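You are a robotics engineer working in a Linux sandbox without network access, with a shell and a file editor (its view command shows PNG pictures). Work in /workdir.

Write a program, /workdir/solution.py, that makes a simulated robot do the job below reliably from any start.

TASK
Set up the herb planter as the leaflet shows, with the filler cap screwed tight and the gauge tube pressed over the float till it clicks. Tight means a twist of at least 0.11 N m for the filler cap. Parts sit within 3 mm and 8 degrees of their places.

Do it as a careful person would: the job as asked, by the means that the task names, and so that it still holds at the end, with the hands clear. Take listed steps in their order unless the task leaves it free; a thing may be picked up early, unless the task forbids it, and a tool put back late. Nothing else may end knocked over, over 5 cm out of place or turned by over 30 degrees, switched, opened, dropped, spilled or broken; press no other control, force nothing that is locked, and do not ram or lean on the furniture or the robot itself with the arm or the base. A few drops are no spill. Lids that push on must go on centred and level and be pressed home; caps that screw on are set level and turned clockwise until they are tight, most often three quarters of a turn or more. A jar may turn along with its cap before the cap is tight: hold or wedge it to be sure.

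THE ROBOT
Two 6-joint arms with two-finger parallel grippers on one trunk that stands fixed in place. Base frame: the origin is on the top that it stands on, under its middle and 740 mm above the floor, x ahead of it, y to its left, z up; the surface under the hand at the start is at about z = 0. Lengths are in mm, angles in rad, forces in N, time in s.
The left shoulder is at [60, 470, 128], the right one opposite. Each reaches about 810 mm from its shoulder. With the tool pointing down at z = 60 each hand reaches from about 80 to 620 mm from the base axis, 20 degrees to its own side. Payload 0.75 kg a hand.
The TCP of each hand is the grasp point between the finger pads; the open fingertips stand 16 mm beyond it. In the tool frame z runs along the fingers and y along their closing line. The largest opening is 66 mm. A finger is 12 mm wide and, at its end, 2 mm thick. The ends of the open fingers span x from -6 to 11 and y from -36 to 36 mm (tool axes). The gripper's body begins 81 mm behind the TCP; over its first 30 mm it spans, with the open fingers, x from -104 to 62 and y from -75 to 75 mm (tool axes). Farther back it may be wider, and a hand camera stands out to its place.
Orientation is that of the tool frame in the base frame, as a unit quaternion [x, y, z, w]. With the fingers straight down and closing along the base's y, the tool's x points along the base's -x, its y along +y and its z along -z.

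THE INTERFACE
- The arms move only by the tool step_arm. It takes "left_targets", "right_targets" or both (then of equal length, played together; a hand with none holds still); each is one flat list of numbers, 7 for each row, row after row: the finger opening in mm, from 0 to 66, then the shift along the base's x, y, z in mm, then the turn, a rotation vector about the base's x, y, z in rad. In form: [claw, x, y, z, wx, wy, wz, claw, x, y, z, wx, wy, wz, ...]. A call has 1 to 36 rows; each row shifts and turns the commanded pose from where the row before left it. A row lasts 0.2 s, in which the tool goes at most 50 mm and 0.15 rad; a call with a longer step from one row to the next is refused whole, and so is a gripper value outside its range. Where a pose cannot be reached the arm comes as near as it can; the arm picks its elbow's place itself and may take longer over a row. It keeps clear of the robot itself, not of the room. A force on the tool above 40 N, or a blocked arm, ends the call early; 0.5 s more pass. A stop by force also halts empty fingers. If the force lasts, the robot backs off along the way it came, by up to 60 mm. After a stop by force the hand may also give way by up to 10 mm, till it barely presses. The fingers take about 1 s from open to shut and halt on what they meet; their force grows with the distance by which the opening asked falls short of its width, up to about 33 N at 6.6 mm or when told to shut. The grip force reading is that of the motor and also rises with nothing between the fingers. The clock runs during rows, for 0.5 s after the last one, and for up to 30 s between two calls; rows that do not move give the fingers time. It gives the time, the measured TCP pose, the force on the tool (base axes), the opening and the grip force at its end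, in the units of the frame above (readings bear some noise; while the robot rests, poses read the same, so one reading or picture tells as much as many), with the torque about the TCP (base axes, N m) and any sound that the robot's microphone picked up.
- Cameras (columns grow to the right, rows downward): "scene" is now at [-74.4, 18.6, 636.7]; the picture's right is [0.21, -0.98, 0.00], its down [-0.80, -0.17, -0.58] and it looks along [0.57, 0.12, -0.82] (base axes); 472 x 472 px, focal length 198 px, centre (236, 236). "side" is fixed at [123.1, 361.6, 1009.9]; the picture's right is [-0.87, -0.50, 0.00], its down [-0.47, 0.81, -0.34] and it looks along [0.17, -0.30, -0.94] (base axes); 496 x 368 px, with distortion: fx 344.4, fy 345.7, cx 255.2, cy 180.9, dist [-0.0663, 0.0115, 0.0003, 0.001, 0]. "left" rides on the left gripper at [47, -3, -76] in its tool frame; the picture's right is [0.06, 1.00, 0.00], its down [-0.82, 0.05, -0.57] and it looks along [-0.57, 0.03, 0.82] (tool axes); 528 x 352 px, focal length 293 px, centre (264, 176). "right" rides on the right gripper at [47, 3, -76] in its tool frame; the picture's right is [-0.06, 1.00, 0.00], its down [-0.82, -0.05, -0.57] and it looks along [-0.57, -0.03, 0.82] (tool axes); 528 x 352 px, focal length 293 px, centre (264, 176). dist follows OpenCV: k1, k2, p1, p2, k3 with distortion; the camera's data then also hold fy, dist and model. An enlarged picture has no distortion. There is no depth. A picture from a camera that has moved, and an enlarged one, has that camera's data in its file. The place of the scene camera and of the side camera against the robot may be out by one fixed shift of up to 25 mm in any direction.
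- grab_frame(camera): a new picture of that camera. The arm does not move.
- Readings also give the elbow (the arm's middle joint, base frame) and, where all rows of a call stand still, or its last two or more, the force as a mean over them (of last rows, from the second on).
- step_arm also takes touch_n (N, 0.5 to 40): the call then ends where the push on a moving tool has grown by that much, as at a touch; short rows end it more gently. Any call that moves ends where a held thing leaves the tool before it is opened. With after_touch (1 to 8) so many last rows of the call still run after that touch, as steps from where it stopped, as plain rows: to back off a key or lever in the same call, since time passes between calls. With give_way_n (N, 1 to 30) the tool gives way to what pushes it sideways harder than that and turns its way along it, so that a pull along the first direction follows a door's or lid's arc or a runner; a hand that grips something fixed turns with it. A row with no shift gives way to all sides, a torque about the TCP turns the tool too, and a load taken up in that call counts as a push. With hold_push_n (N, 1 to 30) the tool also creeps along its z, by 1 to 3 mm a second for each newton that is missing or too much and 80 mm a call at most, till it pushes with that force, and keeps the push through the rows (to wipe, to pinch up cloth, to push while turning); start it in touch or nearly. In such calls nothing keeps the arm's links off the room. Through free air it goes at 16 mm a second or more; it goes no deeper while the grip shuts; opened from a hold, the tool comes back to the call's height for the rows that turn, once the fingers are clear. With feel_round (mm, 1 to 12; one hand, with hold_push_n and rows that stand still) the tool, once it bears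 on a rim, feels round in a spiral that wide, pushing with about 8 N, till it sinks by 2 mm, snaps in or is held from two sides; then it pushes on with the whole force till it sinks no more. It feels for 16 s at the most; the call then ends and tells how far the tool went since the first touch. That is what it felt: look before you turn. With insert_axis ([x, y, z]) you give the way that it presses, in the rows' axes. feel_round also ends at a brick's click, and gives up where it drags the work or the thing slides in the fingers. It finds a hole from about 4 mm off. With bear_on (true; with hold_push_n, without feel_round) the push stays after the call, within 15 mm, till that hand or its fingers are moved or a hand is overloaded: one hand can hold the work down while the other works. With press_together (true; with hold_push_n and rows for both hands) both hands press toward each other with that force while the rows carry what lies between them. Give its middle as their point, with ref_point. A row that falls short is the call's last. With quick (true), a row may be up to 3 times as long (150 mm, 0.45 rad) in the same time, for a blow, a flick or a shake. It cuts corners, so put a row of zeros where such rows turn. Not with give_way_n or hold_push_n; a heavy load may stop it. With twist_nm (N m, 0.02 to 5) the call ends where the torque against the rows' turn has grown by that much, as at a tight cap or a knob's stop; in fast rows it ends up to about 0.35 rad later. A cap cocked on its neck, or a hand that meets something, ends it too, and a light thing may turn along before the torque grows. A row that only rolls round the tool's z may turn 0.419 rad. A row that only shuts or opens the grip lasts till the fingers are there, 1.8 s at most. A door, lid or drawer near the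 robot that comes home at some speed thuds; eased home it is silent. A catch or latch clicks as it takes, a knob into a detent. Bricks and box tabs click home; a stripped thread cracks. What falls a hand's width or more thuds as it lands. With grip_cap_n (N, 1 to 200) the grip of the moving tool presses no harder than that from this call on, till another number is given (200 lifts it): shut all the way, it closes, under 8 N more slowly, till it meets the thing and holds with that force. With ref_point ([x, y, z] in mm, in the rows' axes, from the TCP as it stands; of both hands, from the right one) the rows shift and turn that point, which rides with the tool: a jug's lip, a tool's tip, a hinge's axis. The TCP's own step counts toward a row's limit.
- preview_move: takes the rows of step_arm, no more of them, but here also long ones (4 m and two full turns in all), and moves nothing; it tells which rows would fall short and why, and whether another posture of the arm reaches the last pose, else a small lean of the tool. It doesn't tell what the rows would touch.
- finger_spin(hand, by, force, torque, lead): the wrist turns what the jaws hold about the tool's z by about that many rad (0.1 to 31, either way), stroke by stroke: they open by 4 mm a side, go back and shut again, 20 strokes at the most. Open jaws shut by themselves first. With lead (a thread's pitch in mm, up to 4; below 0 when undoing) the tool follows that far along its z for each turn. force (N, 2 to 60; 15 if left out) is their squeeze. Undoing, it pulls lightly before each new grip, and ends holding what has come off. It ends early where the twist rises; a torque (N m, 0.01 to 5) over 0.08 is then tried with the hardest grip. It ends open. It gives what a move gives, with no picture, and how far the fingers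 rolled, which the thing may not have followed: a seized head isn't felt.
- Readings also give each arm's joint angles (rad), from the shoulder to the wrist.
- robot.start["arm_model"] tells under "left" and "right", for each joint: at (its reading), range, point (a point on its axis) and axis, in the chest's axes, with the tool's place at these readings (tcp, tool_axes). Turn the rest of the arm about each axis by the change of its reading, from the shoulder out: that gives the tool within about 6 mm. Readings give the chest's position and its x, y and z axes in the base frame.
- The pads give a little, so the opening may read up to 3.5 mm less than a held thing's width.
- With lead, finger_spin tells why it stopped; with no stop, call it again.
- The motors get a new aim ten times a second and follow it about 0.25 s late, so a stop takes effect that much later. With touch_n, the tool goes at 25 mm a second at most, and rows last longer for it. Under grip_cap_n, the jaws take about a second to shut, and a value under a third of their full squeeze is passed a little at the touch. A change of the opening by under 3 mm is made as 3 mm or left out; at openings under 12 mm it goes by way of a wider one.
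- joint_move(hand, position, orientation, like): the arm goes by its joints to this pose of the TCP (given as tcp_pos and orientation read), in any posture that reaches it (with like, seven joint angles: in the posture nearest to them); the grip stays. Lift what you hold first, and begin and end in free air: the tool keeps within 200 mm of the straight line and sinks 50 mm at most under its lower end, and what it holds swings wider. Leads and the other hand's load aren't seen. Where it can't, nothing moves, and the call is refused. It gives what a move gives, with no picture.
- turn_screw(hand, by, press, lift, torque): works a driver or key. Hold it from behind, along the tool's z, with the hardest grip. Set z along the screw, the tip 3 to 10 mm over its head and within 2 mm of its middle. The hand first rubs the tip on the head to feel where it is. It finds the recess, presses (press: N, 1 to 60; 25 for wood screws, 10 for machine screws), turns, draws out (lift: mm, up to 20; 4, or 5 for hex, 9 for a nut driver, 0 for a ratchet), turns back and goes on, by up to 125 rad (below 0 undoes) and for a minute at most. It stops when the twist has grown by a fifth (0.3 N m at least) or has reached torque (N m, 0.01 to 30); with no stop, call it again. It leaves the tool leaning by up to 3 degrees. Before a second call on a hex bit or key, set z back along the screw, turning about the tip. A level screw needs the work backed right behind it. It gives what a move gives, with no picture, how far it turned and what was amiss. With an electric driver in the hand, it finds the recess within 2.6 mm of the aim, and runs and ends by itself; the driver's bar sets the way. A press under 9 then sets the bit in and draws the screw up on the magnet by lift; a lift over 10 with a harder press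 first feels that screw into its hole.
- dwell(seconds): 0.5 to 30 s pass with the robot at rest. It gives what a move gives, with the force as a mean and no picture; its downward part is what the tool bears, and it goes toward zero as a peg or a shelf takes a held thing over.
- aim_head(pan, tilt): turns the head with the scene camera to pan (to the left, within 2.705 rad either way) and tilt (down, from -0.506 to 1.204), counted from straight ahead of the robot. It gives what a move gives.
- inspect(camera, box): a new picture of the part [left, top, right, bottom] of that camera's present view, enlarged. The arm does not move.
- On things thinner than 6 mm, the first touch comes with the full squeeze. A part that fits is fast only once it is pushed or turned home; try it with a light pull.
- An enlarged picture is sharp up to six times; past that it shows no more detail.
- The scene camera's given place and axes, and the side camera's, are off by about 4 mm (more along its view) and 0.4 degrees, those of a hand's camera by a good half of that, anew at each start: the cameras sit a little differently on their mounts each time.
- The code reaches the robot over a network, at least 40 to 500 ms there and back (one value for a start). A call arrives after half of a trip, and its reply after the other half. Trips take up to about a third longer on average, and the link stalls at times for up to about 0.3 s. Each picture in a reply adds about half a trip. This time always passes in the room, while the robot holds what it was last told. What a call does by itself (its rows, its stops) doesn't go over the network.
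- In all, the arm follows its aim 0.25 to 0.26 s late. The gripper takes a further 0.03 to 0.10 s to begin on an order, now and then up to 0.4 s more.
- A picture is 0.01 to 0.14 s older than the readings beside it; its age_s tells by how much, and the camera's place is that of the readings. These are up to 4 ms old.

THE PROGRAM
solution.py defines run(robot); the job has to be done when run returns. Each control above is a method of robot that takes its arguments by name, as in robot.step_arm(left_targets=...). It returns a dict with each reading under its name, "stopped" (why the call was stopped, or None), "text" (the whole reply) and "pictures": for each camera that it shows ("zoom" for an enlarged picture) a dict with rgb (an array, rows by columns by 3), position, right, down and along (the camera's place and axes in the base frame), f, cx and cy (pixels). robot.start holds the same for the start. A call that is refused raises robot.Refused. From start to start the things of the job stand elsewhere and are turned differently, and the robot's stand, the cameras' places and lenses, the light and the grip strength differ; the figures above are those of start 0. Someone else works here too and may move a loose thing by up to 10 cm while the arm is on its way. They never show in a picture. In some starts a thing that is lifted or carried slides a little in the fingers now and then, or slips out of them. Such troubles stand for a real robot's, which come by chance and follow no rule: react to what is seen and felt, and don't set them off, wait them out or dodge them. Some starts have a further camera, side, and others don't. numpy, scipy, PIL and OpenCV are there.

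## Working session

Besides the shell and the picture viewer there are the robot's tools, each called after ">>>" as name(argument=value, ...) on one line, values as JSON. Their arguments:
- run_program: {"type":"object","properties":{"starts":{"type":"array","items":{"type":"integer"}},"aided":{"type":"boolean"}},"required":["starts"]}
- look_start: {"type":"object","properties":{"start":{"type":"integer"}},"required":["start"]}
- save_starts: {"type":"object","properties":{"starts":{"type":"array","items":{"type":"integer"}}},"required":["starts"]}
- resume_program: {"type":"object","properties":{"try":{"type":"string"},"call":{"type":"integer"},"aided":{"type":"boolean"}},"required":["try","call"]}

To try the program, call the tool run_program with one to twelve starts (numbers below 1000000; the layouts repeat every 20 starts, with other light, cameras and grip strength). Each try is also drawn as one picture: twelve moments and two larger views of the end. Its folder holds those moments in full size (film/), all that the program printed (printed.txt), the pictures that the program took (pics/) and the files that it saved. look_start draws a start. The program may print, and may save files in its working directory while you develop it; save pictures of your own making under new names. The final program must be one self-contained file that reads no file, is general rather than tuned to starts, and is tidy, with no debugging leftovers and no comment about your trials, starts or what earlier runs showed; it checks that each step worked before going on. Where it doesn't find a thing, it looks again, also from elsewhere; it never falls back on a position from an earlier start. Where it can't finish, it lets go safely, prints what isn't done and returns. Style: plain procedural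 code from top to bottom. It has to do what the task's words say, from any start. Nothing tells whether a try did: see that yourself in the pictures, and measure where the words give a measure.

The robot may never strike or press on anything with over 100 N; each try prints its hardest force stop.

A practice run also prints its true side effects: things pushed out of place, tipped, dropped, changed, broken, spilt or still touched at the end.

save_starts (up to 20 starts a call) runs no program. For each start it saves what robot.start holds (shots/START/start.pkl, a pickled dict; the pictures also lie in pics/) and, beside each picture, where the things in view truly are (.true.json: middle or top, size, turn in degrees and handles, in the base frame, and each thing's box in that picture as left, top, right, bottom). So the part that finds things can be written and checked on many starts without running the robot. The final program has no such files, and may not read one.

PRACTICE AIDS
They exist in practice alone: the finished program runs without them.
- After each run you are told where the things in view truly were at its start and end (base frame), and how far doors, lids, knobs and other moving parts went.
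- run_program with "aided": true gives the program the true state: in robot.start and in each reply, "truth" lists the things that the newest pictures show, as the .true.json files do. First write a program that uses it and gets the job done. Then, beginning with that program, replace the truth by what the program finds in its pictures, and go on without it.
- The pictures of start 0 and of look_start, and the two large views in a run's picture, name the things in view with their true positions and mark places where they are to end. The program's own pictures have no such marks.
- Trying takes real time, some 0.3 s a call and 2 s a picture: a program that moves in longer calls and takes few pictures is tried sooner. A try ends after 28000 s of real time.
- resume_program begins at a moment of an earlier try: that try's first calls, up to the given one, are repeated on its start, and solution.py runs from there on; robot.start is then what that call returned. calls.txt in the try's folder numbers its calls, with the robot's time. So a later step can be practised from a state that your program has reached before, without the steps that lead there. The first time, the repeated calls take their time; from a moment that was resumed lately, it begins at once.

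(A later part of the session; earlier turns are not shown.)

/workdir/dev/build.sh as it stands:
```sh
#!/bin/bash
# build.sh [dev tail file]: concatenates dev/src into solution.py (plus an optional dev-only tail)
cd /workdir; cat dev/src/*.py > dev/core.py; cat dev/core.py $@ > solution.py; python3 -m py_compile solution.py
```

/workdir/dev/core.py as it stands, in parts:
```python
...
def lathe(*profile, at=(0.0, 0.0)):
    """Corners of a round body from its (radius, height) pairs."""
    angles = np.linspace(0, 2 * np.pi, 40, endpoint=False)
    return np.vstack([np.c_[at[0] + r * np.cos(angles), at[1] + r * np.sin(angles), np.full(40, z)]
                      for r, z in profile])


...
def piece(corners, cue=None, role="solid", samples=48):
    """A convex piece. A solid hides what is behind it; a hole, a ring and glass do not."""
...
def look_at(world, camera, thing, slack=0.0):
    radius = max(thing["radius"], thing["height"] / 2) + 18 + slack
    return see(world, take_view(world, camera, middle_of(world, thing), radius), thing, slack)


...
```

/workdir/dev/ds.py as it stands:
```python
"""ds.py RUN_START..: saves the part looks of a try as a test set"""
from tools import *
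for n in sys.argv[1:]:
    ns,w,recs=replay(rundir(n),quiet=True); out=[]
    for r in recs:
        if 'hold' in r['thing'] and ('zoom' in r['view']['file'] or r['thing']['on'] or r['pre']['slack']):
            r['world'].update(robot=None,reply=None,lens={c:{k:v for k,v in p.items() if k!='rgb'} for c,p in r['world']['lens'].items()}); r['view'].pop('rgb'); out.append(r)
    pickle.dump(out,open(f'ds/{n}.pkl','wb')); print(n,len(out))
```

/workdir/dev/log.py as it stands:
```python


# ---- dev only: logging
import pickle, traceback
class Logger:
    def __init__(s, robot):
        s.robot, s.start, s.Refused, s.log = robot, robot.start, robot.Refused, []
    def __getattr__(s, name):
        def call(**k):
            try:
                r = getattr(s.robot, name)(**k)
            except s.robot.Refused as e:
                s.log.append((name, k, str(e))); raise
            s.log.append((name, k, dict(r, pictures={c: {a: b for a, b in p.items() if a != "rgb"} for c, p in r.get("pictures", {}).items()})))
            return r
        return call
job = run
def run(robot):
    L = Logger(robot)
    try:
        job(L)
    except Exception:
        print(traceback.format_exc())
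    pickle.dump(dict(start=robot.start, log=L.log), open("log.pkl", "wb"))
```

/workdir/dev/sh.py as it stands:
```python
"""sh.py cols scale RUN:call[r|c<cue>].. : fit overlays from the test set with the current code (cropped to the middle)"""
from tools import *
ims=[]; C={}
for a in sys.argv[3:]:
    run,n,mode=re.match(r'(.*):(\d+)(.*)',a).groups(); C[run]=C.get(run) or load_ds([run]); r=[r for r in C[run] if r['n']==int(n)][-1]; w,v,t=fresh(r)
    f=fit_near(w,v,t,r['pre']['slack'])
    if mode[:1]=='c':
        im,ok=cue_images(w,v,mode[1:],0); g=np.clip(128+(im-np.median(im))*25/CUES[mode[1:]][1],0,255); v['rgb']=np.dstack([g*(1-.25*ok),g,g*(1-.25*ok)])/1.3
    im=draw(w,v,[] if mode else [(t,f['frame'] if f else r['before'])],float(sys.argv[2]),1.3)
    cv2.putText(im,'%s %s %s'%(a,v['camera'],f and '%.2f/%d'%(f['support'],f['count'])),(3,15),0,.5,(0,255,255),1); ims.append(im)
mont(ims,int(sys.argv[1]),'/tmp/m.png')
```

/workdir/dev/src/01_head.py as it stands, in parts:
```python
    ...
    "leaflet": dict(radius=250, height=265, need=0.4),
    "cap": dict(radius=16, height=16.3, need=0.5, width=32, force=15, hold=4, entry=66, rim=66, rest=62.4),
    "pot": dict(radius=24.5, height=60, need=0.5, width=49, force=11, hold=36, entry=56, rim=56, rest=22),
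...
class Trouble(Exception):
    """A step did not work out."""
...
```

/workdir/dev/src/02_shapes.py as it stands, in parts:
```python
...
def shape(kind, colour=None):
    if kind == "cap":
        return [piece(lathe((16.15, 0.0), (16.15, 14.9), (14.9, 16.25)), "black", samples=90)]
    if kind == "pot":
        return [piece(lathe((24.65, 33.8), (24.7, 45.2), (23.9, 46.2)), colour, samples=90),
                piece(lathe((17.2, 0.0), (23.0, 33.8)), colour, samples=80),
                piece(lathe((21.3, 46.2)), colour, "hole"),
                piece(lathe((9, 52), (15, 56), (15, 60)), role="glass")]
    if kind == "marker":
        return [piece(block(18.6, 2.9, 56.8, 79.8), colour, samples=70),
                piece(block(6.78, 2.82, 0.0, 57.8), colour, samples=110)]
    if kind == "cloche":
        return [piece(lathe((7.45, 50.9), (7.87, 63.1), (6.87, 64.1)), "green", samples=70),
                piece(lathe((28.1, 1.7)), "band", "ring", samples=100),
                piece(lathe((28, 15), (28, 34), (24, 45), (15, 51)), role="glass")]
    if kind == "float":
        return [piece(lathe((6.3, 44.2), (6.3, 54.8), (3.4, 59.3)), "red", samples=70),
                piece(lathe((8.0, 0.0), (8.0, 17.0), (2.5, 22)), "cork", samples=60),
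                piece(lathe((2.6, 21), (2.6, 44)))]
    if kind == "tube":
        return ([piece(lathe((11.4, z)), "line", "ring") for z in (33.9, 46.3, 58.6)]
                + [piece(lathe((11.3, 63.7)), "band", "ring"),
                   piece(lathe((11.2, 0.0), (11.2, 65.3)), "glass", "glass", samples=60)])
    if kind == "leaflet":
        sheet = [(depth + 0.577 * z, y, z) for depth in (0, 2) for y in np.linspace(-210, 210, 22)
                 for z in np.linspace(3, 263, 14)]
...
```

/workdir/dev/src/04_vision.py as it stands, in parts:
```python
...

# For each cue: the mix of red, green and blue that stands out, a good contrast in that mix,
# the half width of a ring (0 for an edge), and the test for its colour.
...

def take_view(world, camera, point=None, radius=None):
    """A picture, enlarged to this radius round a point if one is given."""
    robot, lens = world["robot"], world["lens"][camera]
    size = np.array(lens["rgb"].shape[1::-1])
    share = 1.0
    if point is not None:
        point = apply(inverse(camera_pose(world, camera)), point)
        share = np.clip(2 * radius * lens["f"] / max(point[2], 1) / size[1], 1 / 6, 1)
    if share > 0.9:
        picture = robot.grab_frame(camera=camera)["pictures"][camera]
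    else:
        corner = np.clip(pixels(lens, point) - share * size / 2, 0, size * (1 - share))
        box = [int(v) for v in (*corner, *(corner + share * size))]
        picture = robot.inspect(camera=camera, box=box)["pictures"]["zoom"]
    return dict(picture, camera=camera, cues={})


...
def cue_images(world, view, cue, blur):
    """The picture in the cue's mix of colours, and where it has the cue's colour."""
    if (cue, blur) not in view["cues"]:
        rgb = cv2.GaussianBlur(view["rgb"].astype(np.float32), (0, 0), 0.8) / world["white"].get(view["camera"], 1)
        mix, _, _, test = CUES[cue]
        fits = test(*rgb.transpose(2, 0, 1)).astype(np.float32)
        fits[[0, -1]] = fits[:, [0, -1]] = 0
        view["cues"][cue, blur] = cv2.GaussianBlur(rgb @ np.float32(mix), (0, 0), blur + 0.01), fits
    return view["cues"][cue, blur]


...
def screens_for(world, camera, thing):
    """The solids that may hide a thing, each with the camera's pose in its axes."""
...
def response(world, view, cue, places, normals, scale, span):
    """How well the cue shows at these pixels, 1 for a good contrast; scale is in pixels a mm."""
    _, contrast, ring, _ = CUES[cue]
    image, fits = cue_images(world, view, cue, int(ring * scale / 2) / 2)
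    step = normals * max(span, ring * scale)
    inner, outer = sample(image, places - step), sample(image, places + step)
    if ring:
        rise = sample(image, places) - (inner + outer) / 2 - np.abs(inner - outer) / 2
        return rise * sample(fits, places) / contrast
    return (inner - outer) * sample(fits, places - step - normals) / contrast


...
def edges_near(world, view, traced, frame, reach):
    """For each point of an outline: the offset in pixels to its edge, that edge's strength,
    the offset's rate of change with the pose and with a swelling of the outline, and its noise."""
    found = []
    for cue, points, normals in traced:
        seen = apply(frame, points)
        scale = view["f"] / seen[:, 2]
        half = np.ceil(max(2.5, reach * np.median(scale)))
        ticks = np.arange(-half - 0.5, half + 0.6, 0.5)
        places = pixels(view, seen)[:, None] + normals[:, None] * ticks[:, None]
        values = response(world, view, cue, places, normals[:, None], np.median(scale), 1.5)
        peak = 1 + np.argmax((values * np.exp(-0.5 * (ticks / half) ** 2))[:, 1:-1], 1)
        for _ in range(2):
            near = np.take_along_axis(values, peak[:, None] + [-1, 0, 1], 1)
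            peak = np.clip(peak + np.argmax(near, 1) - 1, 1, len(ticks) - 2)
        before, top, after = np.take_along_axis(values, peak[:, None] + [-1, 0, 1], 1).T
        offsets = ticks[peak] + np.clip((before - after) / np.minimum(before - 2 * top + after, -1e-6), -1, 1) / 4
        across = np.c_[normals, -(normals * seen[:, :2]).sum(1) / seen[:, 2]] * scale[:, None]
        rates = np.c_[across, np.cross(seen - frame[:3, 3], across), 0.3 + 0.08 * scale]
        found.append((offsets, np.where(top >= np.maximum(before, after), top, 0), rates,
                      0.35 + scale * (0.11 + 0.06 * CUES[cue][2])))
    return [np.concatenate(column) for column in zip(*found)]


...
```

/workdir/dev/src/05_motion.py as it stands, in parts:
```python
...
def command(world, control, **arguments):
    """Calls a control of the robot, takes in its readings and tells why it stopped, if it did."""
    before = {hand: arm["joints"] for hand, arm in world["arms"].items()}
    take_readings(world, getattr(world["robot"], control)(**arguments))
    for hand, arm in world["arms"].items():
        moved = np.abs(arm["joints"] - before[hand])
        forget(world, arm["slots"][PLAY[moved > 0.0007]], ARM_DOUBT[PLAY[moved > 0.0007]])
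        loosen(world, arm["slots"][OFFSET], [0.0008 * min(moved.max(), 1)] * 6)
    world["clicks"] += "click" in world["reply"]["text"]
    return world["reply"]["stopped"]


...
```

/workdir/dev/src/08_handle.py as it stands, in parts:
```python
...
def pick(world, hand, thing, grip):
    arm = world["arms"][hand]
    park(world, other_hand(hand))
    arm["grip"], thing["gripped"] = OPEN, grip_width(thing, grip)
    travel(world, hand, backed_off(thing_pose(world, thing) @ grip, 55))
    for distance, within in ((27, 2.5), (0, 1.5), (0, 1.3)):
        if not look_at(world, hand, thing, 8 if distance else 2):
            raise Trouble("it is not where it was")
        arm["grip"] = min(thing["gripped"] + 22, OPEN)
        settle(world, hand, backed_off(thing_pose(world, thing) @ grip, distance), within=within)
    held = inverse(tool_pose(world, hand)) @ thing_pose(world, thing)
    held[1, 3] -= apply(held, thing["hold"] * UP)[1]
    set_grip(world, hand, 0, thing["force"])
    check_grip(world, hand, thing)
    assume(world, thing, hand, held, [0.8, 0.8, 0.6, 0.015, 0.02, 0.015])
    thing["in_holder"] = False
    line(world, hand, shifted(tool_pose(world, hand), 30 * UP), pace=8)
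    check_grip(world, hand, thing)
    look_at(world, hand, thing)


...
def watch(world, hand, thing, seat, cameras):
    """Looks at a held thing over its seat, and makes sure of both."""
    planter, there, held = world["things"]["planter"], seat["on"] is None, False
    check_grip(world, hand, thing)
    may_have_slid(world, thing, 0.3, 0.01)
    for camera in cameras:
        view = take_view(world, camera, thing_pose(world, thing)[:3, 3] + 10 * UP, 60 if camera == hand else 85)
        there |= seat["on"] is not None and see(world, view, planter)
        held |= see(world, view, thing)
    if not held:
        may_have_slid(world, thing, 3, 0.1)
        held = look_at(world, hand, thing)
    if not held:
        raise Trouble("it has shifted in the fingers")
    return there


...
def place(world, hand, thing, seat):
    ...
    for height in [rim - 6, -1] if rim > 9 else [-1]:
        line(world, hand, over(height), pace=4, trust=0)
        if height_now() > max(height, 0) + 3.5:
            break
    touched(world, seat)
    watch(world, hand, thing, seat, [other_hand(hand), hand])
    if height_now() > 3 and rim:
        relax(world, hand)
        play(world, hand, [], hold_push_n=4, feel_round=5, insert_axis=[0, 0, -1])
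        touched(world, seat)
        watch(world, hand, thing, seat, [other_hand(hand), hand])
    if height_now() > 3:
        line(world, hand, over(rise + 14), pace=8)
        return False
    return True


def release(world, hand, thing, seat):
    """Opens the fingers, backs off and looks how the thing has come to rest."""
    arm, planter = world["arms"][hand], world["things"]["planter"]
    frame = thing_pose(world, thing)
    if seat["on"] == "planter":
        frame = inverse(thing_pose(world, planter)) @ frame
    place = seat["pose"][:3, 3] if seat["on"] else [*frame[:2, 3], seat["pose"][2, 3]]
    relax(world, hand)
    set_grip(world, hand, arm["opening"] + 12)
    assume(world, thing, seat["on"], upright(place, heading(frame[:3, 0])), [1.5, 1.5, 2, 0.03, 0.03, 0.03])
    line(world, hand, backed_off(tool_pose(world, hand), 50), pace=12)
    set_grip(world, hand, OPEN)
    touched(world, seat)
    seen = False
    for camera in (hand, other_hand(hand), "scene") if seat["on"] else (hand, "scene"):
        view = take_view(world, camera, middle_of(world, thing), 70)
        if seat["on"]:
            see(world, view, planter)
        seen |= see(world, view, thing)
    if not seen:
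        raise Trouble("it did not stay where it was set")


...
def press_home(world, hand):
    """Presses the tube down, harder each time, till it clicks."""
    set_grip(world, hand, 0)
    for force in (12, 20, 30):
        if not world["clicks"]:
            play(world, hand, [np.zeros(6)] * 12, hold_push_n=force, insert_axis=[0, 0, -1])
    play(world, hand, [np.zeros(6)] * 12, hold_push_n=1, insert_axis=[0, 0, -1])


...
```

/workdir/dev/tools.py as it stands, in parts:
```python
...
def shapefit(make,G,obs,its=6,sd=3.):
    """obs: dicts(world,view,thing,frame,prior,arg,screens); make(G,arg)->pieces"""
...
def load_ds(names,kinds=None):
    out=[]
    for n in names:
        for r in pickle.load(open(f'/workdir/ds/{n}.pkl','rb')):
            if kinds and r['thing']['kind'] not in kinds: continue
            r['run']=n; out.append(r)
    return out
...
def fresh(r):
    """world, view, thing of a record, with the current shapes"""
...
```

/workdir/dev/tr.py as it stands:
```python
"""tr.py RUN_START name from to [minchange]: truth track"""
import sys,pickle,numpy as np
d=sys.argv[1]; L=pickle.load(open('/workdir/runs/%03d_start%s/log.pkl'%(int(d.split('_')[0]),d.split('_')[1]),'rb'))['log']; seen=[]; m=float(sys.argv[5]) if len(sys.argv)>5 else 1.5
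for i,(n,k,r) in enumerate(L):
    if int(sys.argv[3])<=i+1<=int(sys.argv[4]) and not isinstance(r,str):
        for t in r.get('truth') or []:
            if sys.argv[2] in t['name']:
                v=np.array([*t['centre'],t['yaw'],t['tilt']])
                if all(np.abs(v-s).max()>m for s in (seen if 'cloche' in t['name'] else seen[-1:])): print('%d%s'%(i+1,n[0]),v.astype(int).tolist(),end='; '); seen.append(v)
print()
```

View /tmp/m.png

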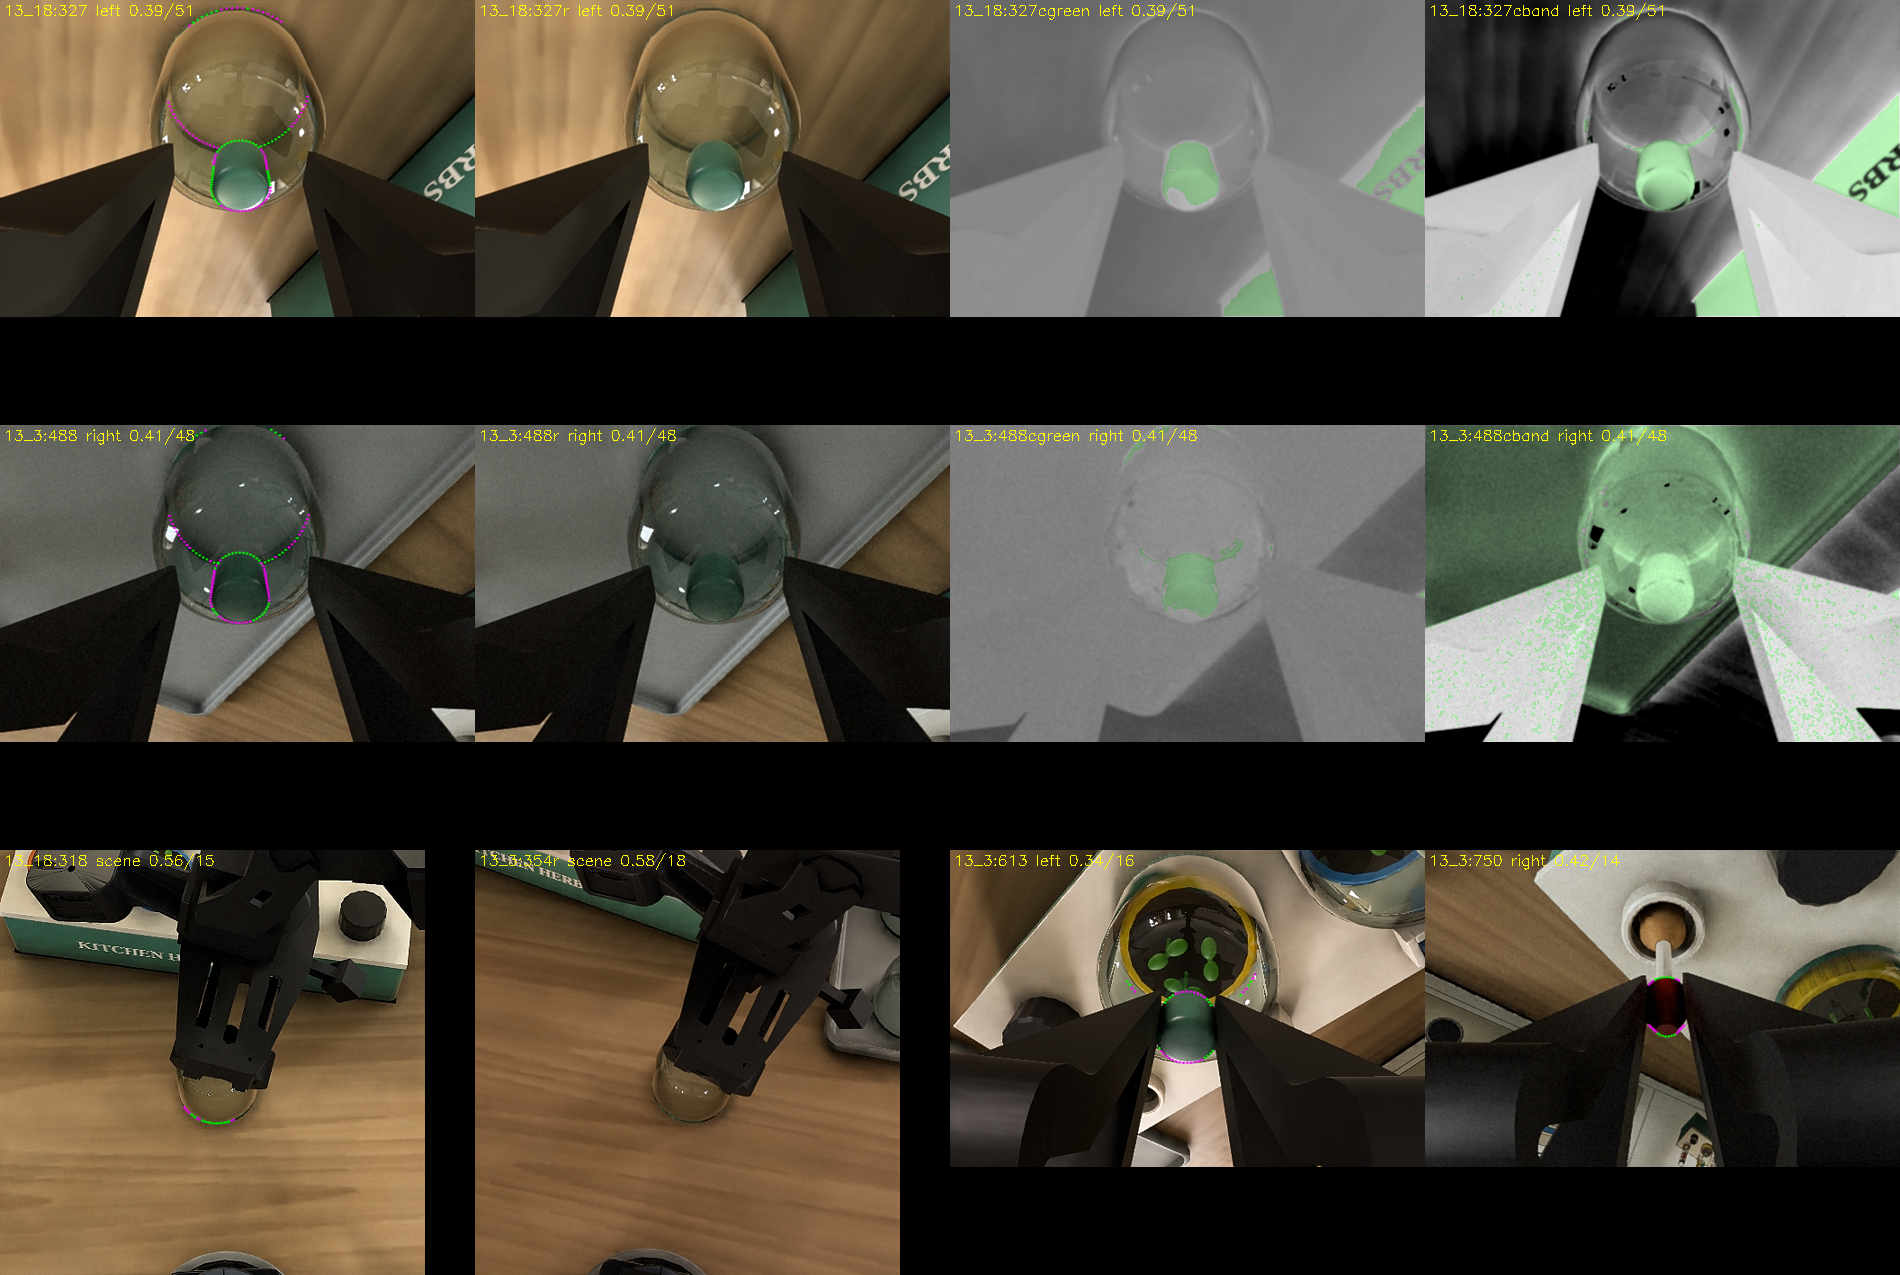

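```bash
cd /workdir && python3 - <<'E'
p='dev/src/04_vision.py'; s=open(p).read()
a=s.index('# For each cue'); b=s.index('def take_view')
s=s[:a]+'''# For each cue: the mix of red, green and blue that stands out, a good contrast in that mix, the
# half width of a ring (0 for an edge), the outline's roughness, and the test for its colour.
CUES = {
    "white": ((0, 0.3, 0.7), 30, 0, 0.11, lambda r, g, b: (b > 0.6 * r) & (r > 0.75 * g) & (b > 40)),
    "paper": ((-1, 0, 1), 14, 0, 0.11, lambda r, g, b: (b > 0.72 * r) & (r > 0.9 * g) & (b > 40)),
    "black": ((-0.4, -0.4, -0.2), 24, 0, 0.11, lambda r, g, b: (r < 85) & (r < 1.45 * b + 10) & (g < 1.25 * r + 4)),
    "knurl": ((-0.4, -0.4, -0.2), 24, 0, 0.28, lambda r, g, b: (r < 85) & (r < 1.45 * b + 10) & (g < 1.25 * r + 4)),
    "orange": ((1, -1, 0), 22, 0, 0.11, lambda r, g, b: (g < 0.6 * r) & (g > 0.2 * r) & (b < 0.42 * r) & (r > 30)),
    "yellow": ((0, 1, -1), 25, 0, 0.11, lambda r, g, b: (b < 0.48 * g) & (g > 0.62 * r) & (g < 1.05 * r) & (r > 30)),
    "blue": ((-1, 0, 1), 25, 0, 0.11, lambda r, g, b: (b > 1.4 * r + 4) & (b > 1.1 * g)),
    "red": ((1, -1, 0), 35, 0, 0.14, lambda r, g, b: (g < 0.42 * r) & (b > 0.4 * g) & (r > 25)),
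    "green": ((-1, 1, 0), 12, 0, 0.16, lambda r, g, b: (g > 1.18 * r) & (b > 0.65 * g) & (b < 1.1 * g) & (g > 22)),
    "cork": ((1, 0, -1), 20, 0, 0.16, lambda r, g, b: (r > 1.45 * b) & (g > 0.5 * r)),
    "glass": ((-2, 1, 0), 14, 0, 0.11, lambda r, g, b: r < 1.6 * b),
    "dome": ((-1.5, 0.5, 0), 18, 0, 0.25, lambda r, g, b: (r < 1.5 * g) & (g > 22)),
    "band": ((-2, 1.2, 0), 12, 2.4, 0.3, lambda r, g, b: g > 0.9 * r),
    "line": ((-1, -0.5, 1), 10, 1.2, 0.18, lambda r, g, b: b > 0.7 * r),
}


'''+s[b:]
s=s.replace('''        mix, _, _, test = CUES[cue]
        fits = test(*rgb.transpose(2, 0, 1)).astype(np.float32)
''','''        mix, *_, test = CUES[cue]
        fits = test(*rgb.transpose(2, 0, 1)) / np.clip(cv2.blur(rgb.max(2), (11, 11)) / 110 + 0.15, 0.45, 1)
''').replace('''and where it has the cue's colour."""''','''and a weight where it has the cue's colour, larger in shade."""''')
s=s.replace('_, contrast, ring, _ = CUES[cue]','contrast, ring = CUES[cue][1:3]').replace('(0.11 + 0.06 * CUES[cue][2])','CUES[cue][3]')
open(p,'w').write(s)
E
dev/build.sh dev/log.py; cat > dev/a.py <<'E'
from tools import *
def run(kind,make,G):
    obs=[]
    for r in load_ds(['13_3','13_18'],[kind]):
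        if r['ok']:
            w,v,t=fresh(r); obs.append(dict(world=w,view=v,thing=t,frame=r['frame'],prior=np.diag([.5,.5,.7,.01,.01,.01])**2,screens=screens_for(w,v['camera'],t)))
    shapefit(make,G,obs[::2] if len(obs)>100 else obs,8)
run('cloche',lambda G,a:[piece(lathe((G['k0'],G['z0']),(G['k1'],G['z1']-1),(G['k1']-1,G['z1'])),'green',samples=70),piece(lathe((G['rb'],G['zb'])),'band','ring',samples=100),
   piece(lathe((G['r0'],1),(G['r1'],32),(G['r2'],39),(G['r3'],45),(G['r4'],49),(10,51)),'dome','glass',samples=120)],dict(k0=7.45,z0=50.9,k1=7.87,z1=64.1,rb=28.1,zb=1.7,r0=28.5,r1=28.5,r2=27.5,r3=24.5,r4=19))
run('float',lambda G,a:[piece(lathe((G['r'],G['z0']),(G['r'],G['z1']),(G['rt'],G['z2'])),'red',samples=70),piece(lathe((G['c0'],G['b']),(G['c'],4),(G['c'],G['h']),(G['c1'],G['h2'])),'cork',samples=60),piece(lathe((G['s'],G['h2']-1),(G['s'],G['z0']+1)),'white')],dict(r=6.3,z0=44.2,z1=54.8,rt=3.4,z2=59.3,c0=7,b=0,c=8,h=17,c1=3,h2=22,s=2.6))
E
python3 dev/a.py; python3 dev/sh.py 3 1.1 13_3:737r 13_3:741r 13_3:742r 2>&1 | tail -1; python3 - <<'E'
import pickle,sys; sys.path.insert(0,'dev')
print([(r['n'],r['view']['camera']) for r in pickle.load(open('/workdir/ds/13_3.pkl','rb')) if r['thing']['kind']=='float'])
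E
```

```text
109 support 0.69 k0=7.23(0.02) z0=51.27(0.04) k1=7.91(0.01) z1=64.33(0.03) rb=27.95(0.02) zb=2.95(0.03) r0=28.15(0.02) r1=27.46(0.02) r2=27.09(0.02) r3=25.20(0.02) r4=19.89(0.08)
13 support 0.82 r=6.27(0.03) z0=43.69(0.20) z1=54.56(0.21) rt=3.15(0.13) z2=58.78(0.23) c0=8.08(0.05) b=0.70(0.24) c=8.00(0.04) h=17.62(0.23) c1=4.43(0.29) h2=22.25(0.32) s=2.59(0.02)
IndexError: list index out of range
[(725, 'right'), (727, 'right'), (729, 'right'), (732, 'right'), (736, 'scene'), (737, 'left'), (738, 'right'), (743, 'right'), (745, 'left'), (746, 'right'), (749, 'left'), (750, 'right'), (755, 'right'), (756, 'left'), (757, 'scene')]
```

```bash
cd /workdir && python3 - <<'E'
p='dev/src/02_shapes.py'; s=open(p).read()
s=s.replace('(14.9, 16.25)), "black"','(14.9, 16.25)), "knurl"')
s=s.replace('''(7.45, 50.9), (7.87, 63.1), (6.87, 64.1)), "green", samples=70''','''(7.35, 51.1), (7.9, 63.2), (6.9, 64.2)), "green", samples=70''').replace('''(28.1, 1.7)), "band", "ring", samples=100''','''(28.0, 2.2)), "band", "ring", samples=70''')
s=s.replace('''piece(lathe((28, 15), (28, 34), (24, 45), (15, 51)), role="glass")''','''piece(lathe((28.15, 1), (27.5, 32), (27.1, 39), (25.2, 45), (19.9, 49), (10, 51)), "dome", "glass", 90)''')
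s=s.replace('(6.3, 44.2), (6.3, 54.8), (3.4, 59.3)','(6.3, 44.0), (6.3, 54.7), (3.3, 59.0)').replace('(8.0, 0.0), (8.0, 17.0), (2.5, 22)','(8.0, 0.3), (8.0, 17.5), (4.3, 22.2)')
open(p,'w').write(s)
E
dev/build.sh dev/log.py; python3 dev/ev.py all | grep -v "fail 0 .*| neg $"; python3 dev/sh.py 4 0.9 13_18:327 13_3:488 13_3:613 13_18:394 13_18:441 13_18:348 13_14:42 13_3:720
```

```text
cap held far 5 fail 1 q10 0.53 med 0.75 13_3:54=0.44 | neg 
cap held scene 2 fail 2 q10 0.00 med 0.00 13_18:53=0.00 13_3:53=0.00 | neg 
cap planter near 2 fail 0 q10 0.81 med 0.87  | neg 13_18:107=0.38
cap planter scene 2 fail 2 q10 0.00 med 0.00 13_18:109=0.00 13_3:111=0.00 | neg 
cloche held scene 25 fail 2 q10 0.44 med 0.64 13_18:551=0.31 13_18:430=0.41 13_3:370=0.43 | neg 
cloche planter far 7 fail 0 q10 0.56 med 0.67  | neg 13_3:720=0.51
float held near 5 fail 1 q10 0.24 med 0.67 13_3:750=0.00 | neg 
float planter scene 1 fail 1 q10 0.00 med 0.00 13_3:757=0.00 | neg 
marker table near 18 fail 0 q10 0.78 med 0.91  | neg 13_3:268=0.60
pot held scene 6 fail 2 q10 0.00 med 0.87 13_18:154=0.00 13_18:183=0.00 | neg 
pot planter scene 6 fail 1 q10 0.39 med 0.84 13_18:199=0.00 | neg 
tube held scene 1 fail 1 q10 0.00 med 0.00 13_3:773=0.00 | neg 
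tube planter near 1 fail 0 q10 0.84 med 0.84  | neg 13_3:798=0.24
tube planter scene 1 fail 1 q10 0.00 med 0.00 13_3:800=0.00 | neg 
```

View /tmp/m.png

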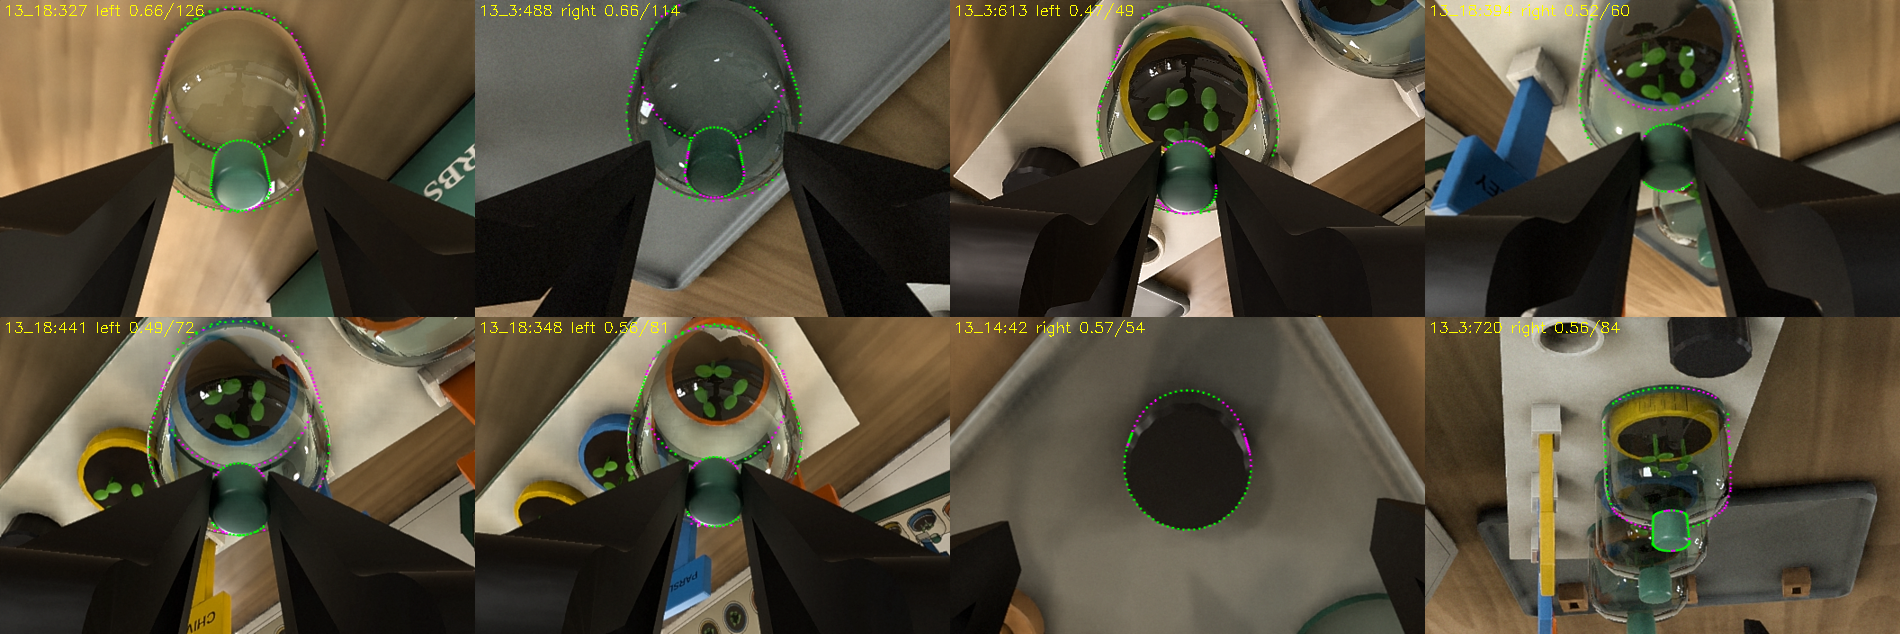

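```bash
cd /workdir && python3 - <<'E'
p='dev/src/01_head.py'; s=open(p).read(); s=s.replace('height=16.3, need=0.5,','height=16.3, need=0.44,'); open(p,'w').write(s)
p='dev/src/05_motion.py'; s=open(p).read(); s=s.replace('''world["clicks"] += "click" in world["reply"]["text"]''','''world["clicks"] += any(sound in str(world["reply"].get("heard")) for sound in ("click", "snap"))'''); open(p,'w').write(s)
p='dev/src/08_handle.py'; s=open(p).read()
s=s.replace('''        held = look_at(world, hand, thing)
    if not held:
        raise Trouble("it has shifted in the fingers")
''','''        look_at(world, hand, thing)
''').replace('feel_round=5','feel_round=4').replace('if seat["on"] else (hand, "scene")','if seat["on"] else (hand,)').replace('''* 12, hold_push_n=force''','''* force, hold_push_n=force''')
open(p,'w').write(s)
E
python3 - <<'E'
import pickle
L=pickle.load(open('/workdir/runs/013_start3/log.pkl','rb'))['log']; print(repr(L[790][2].get('heard')))
E
dev/build.sh dev/log.py
```

```text
'snap'
```

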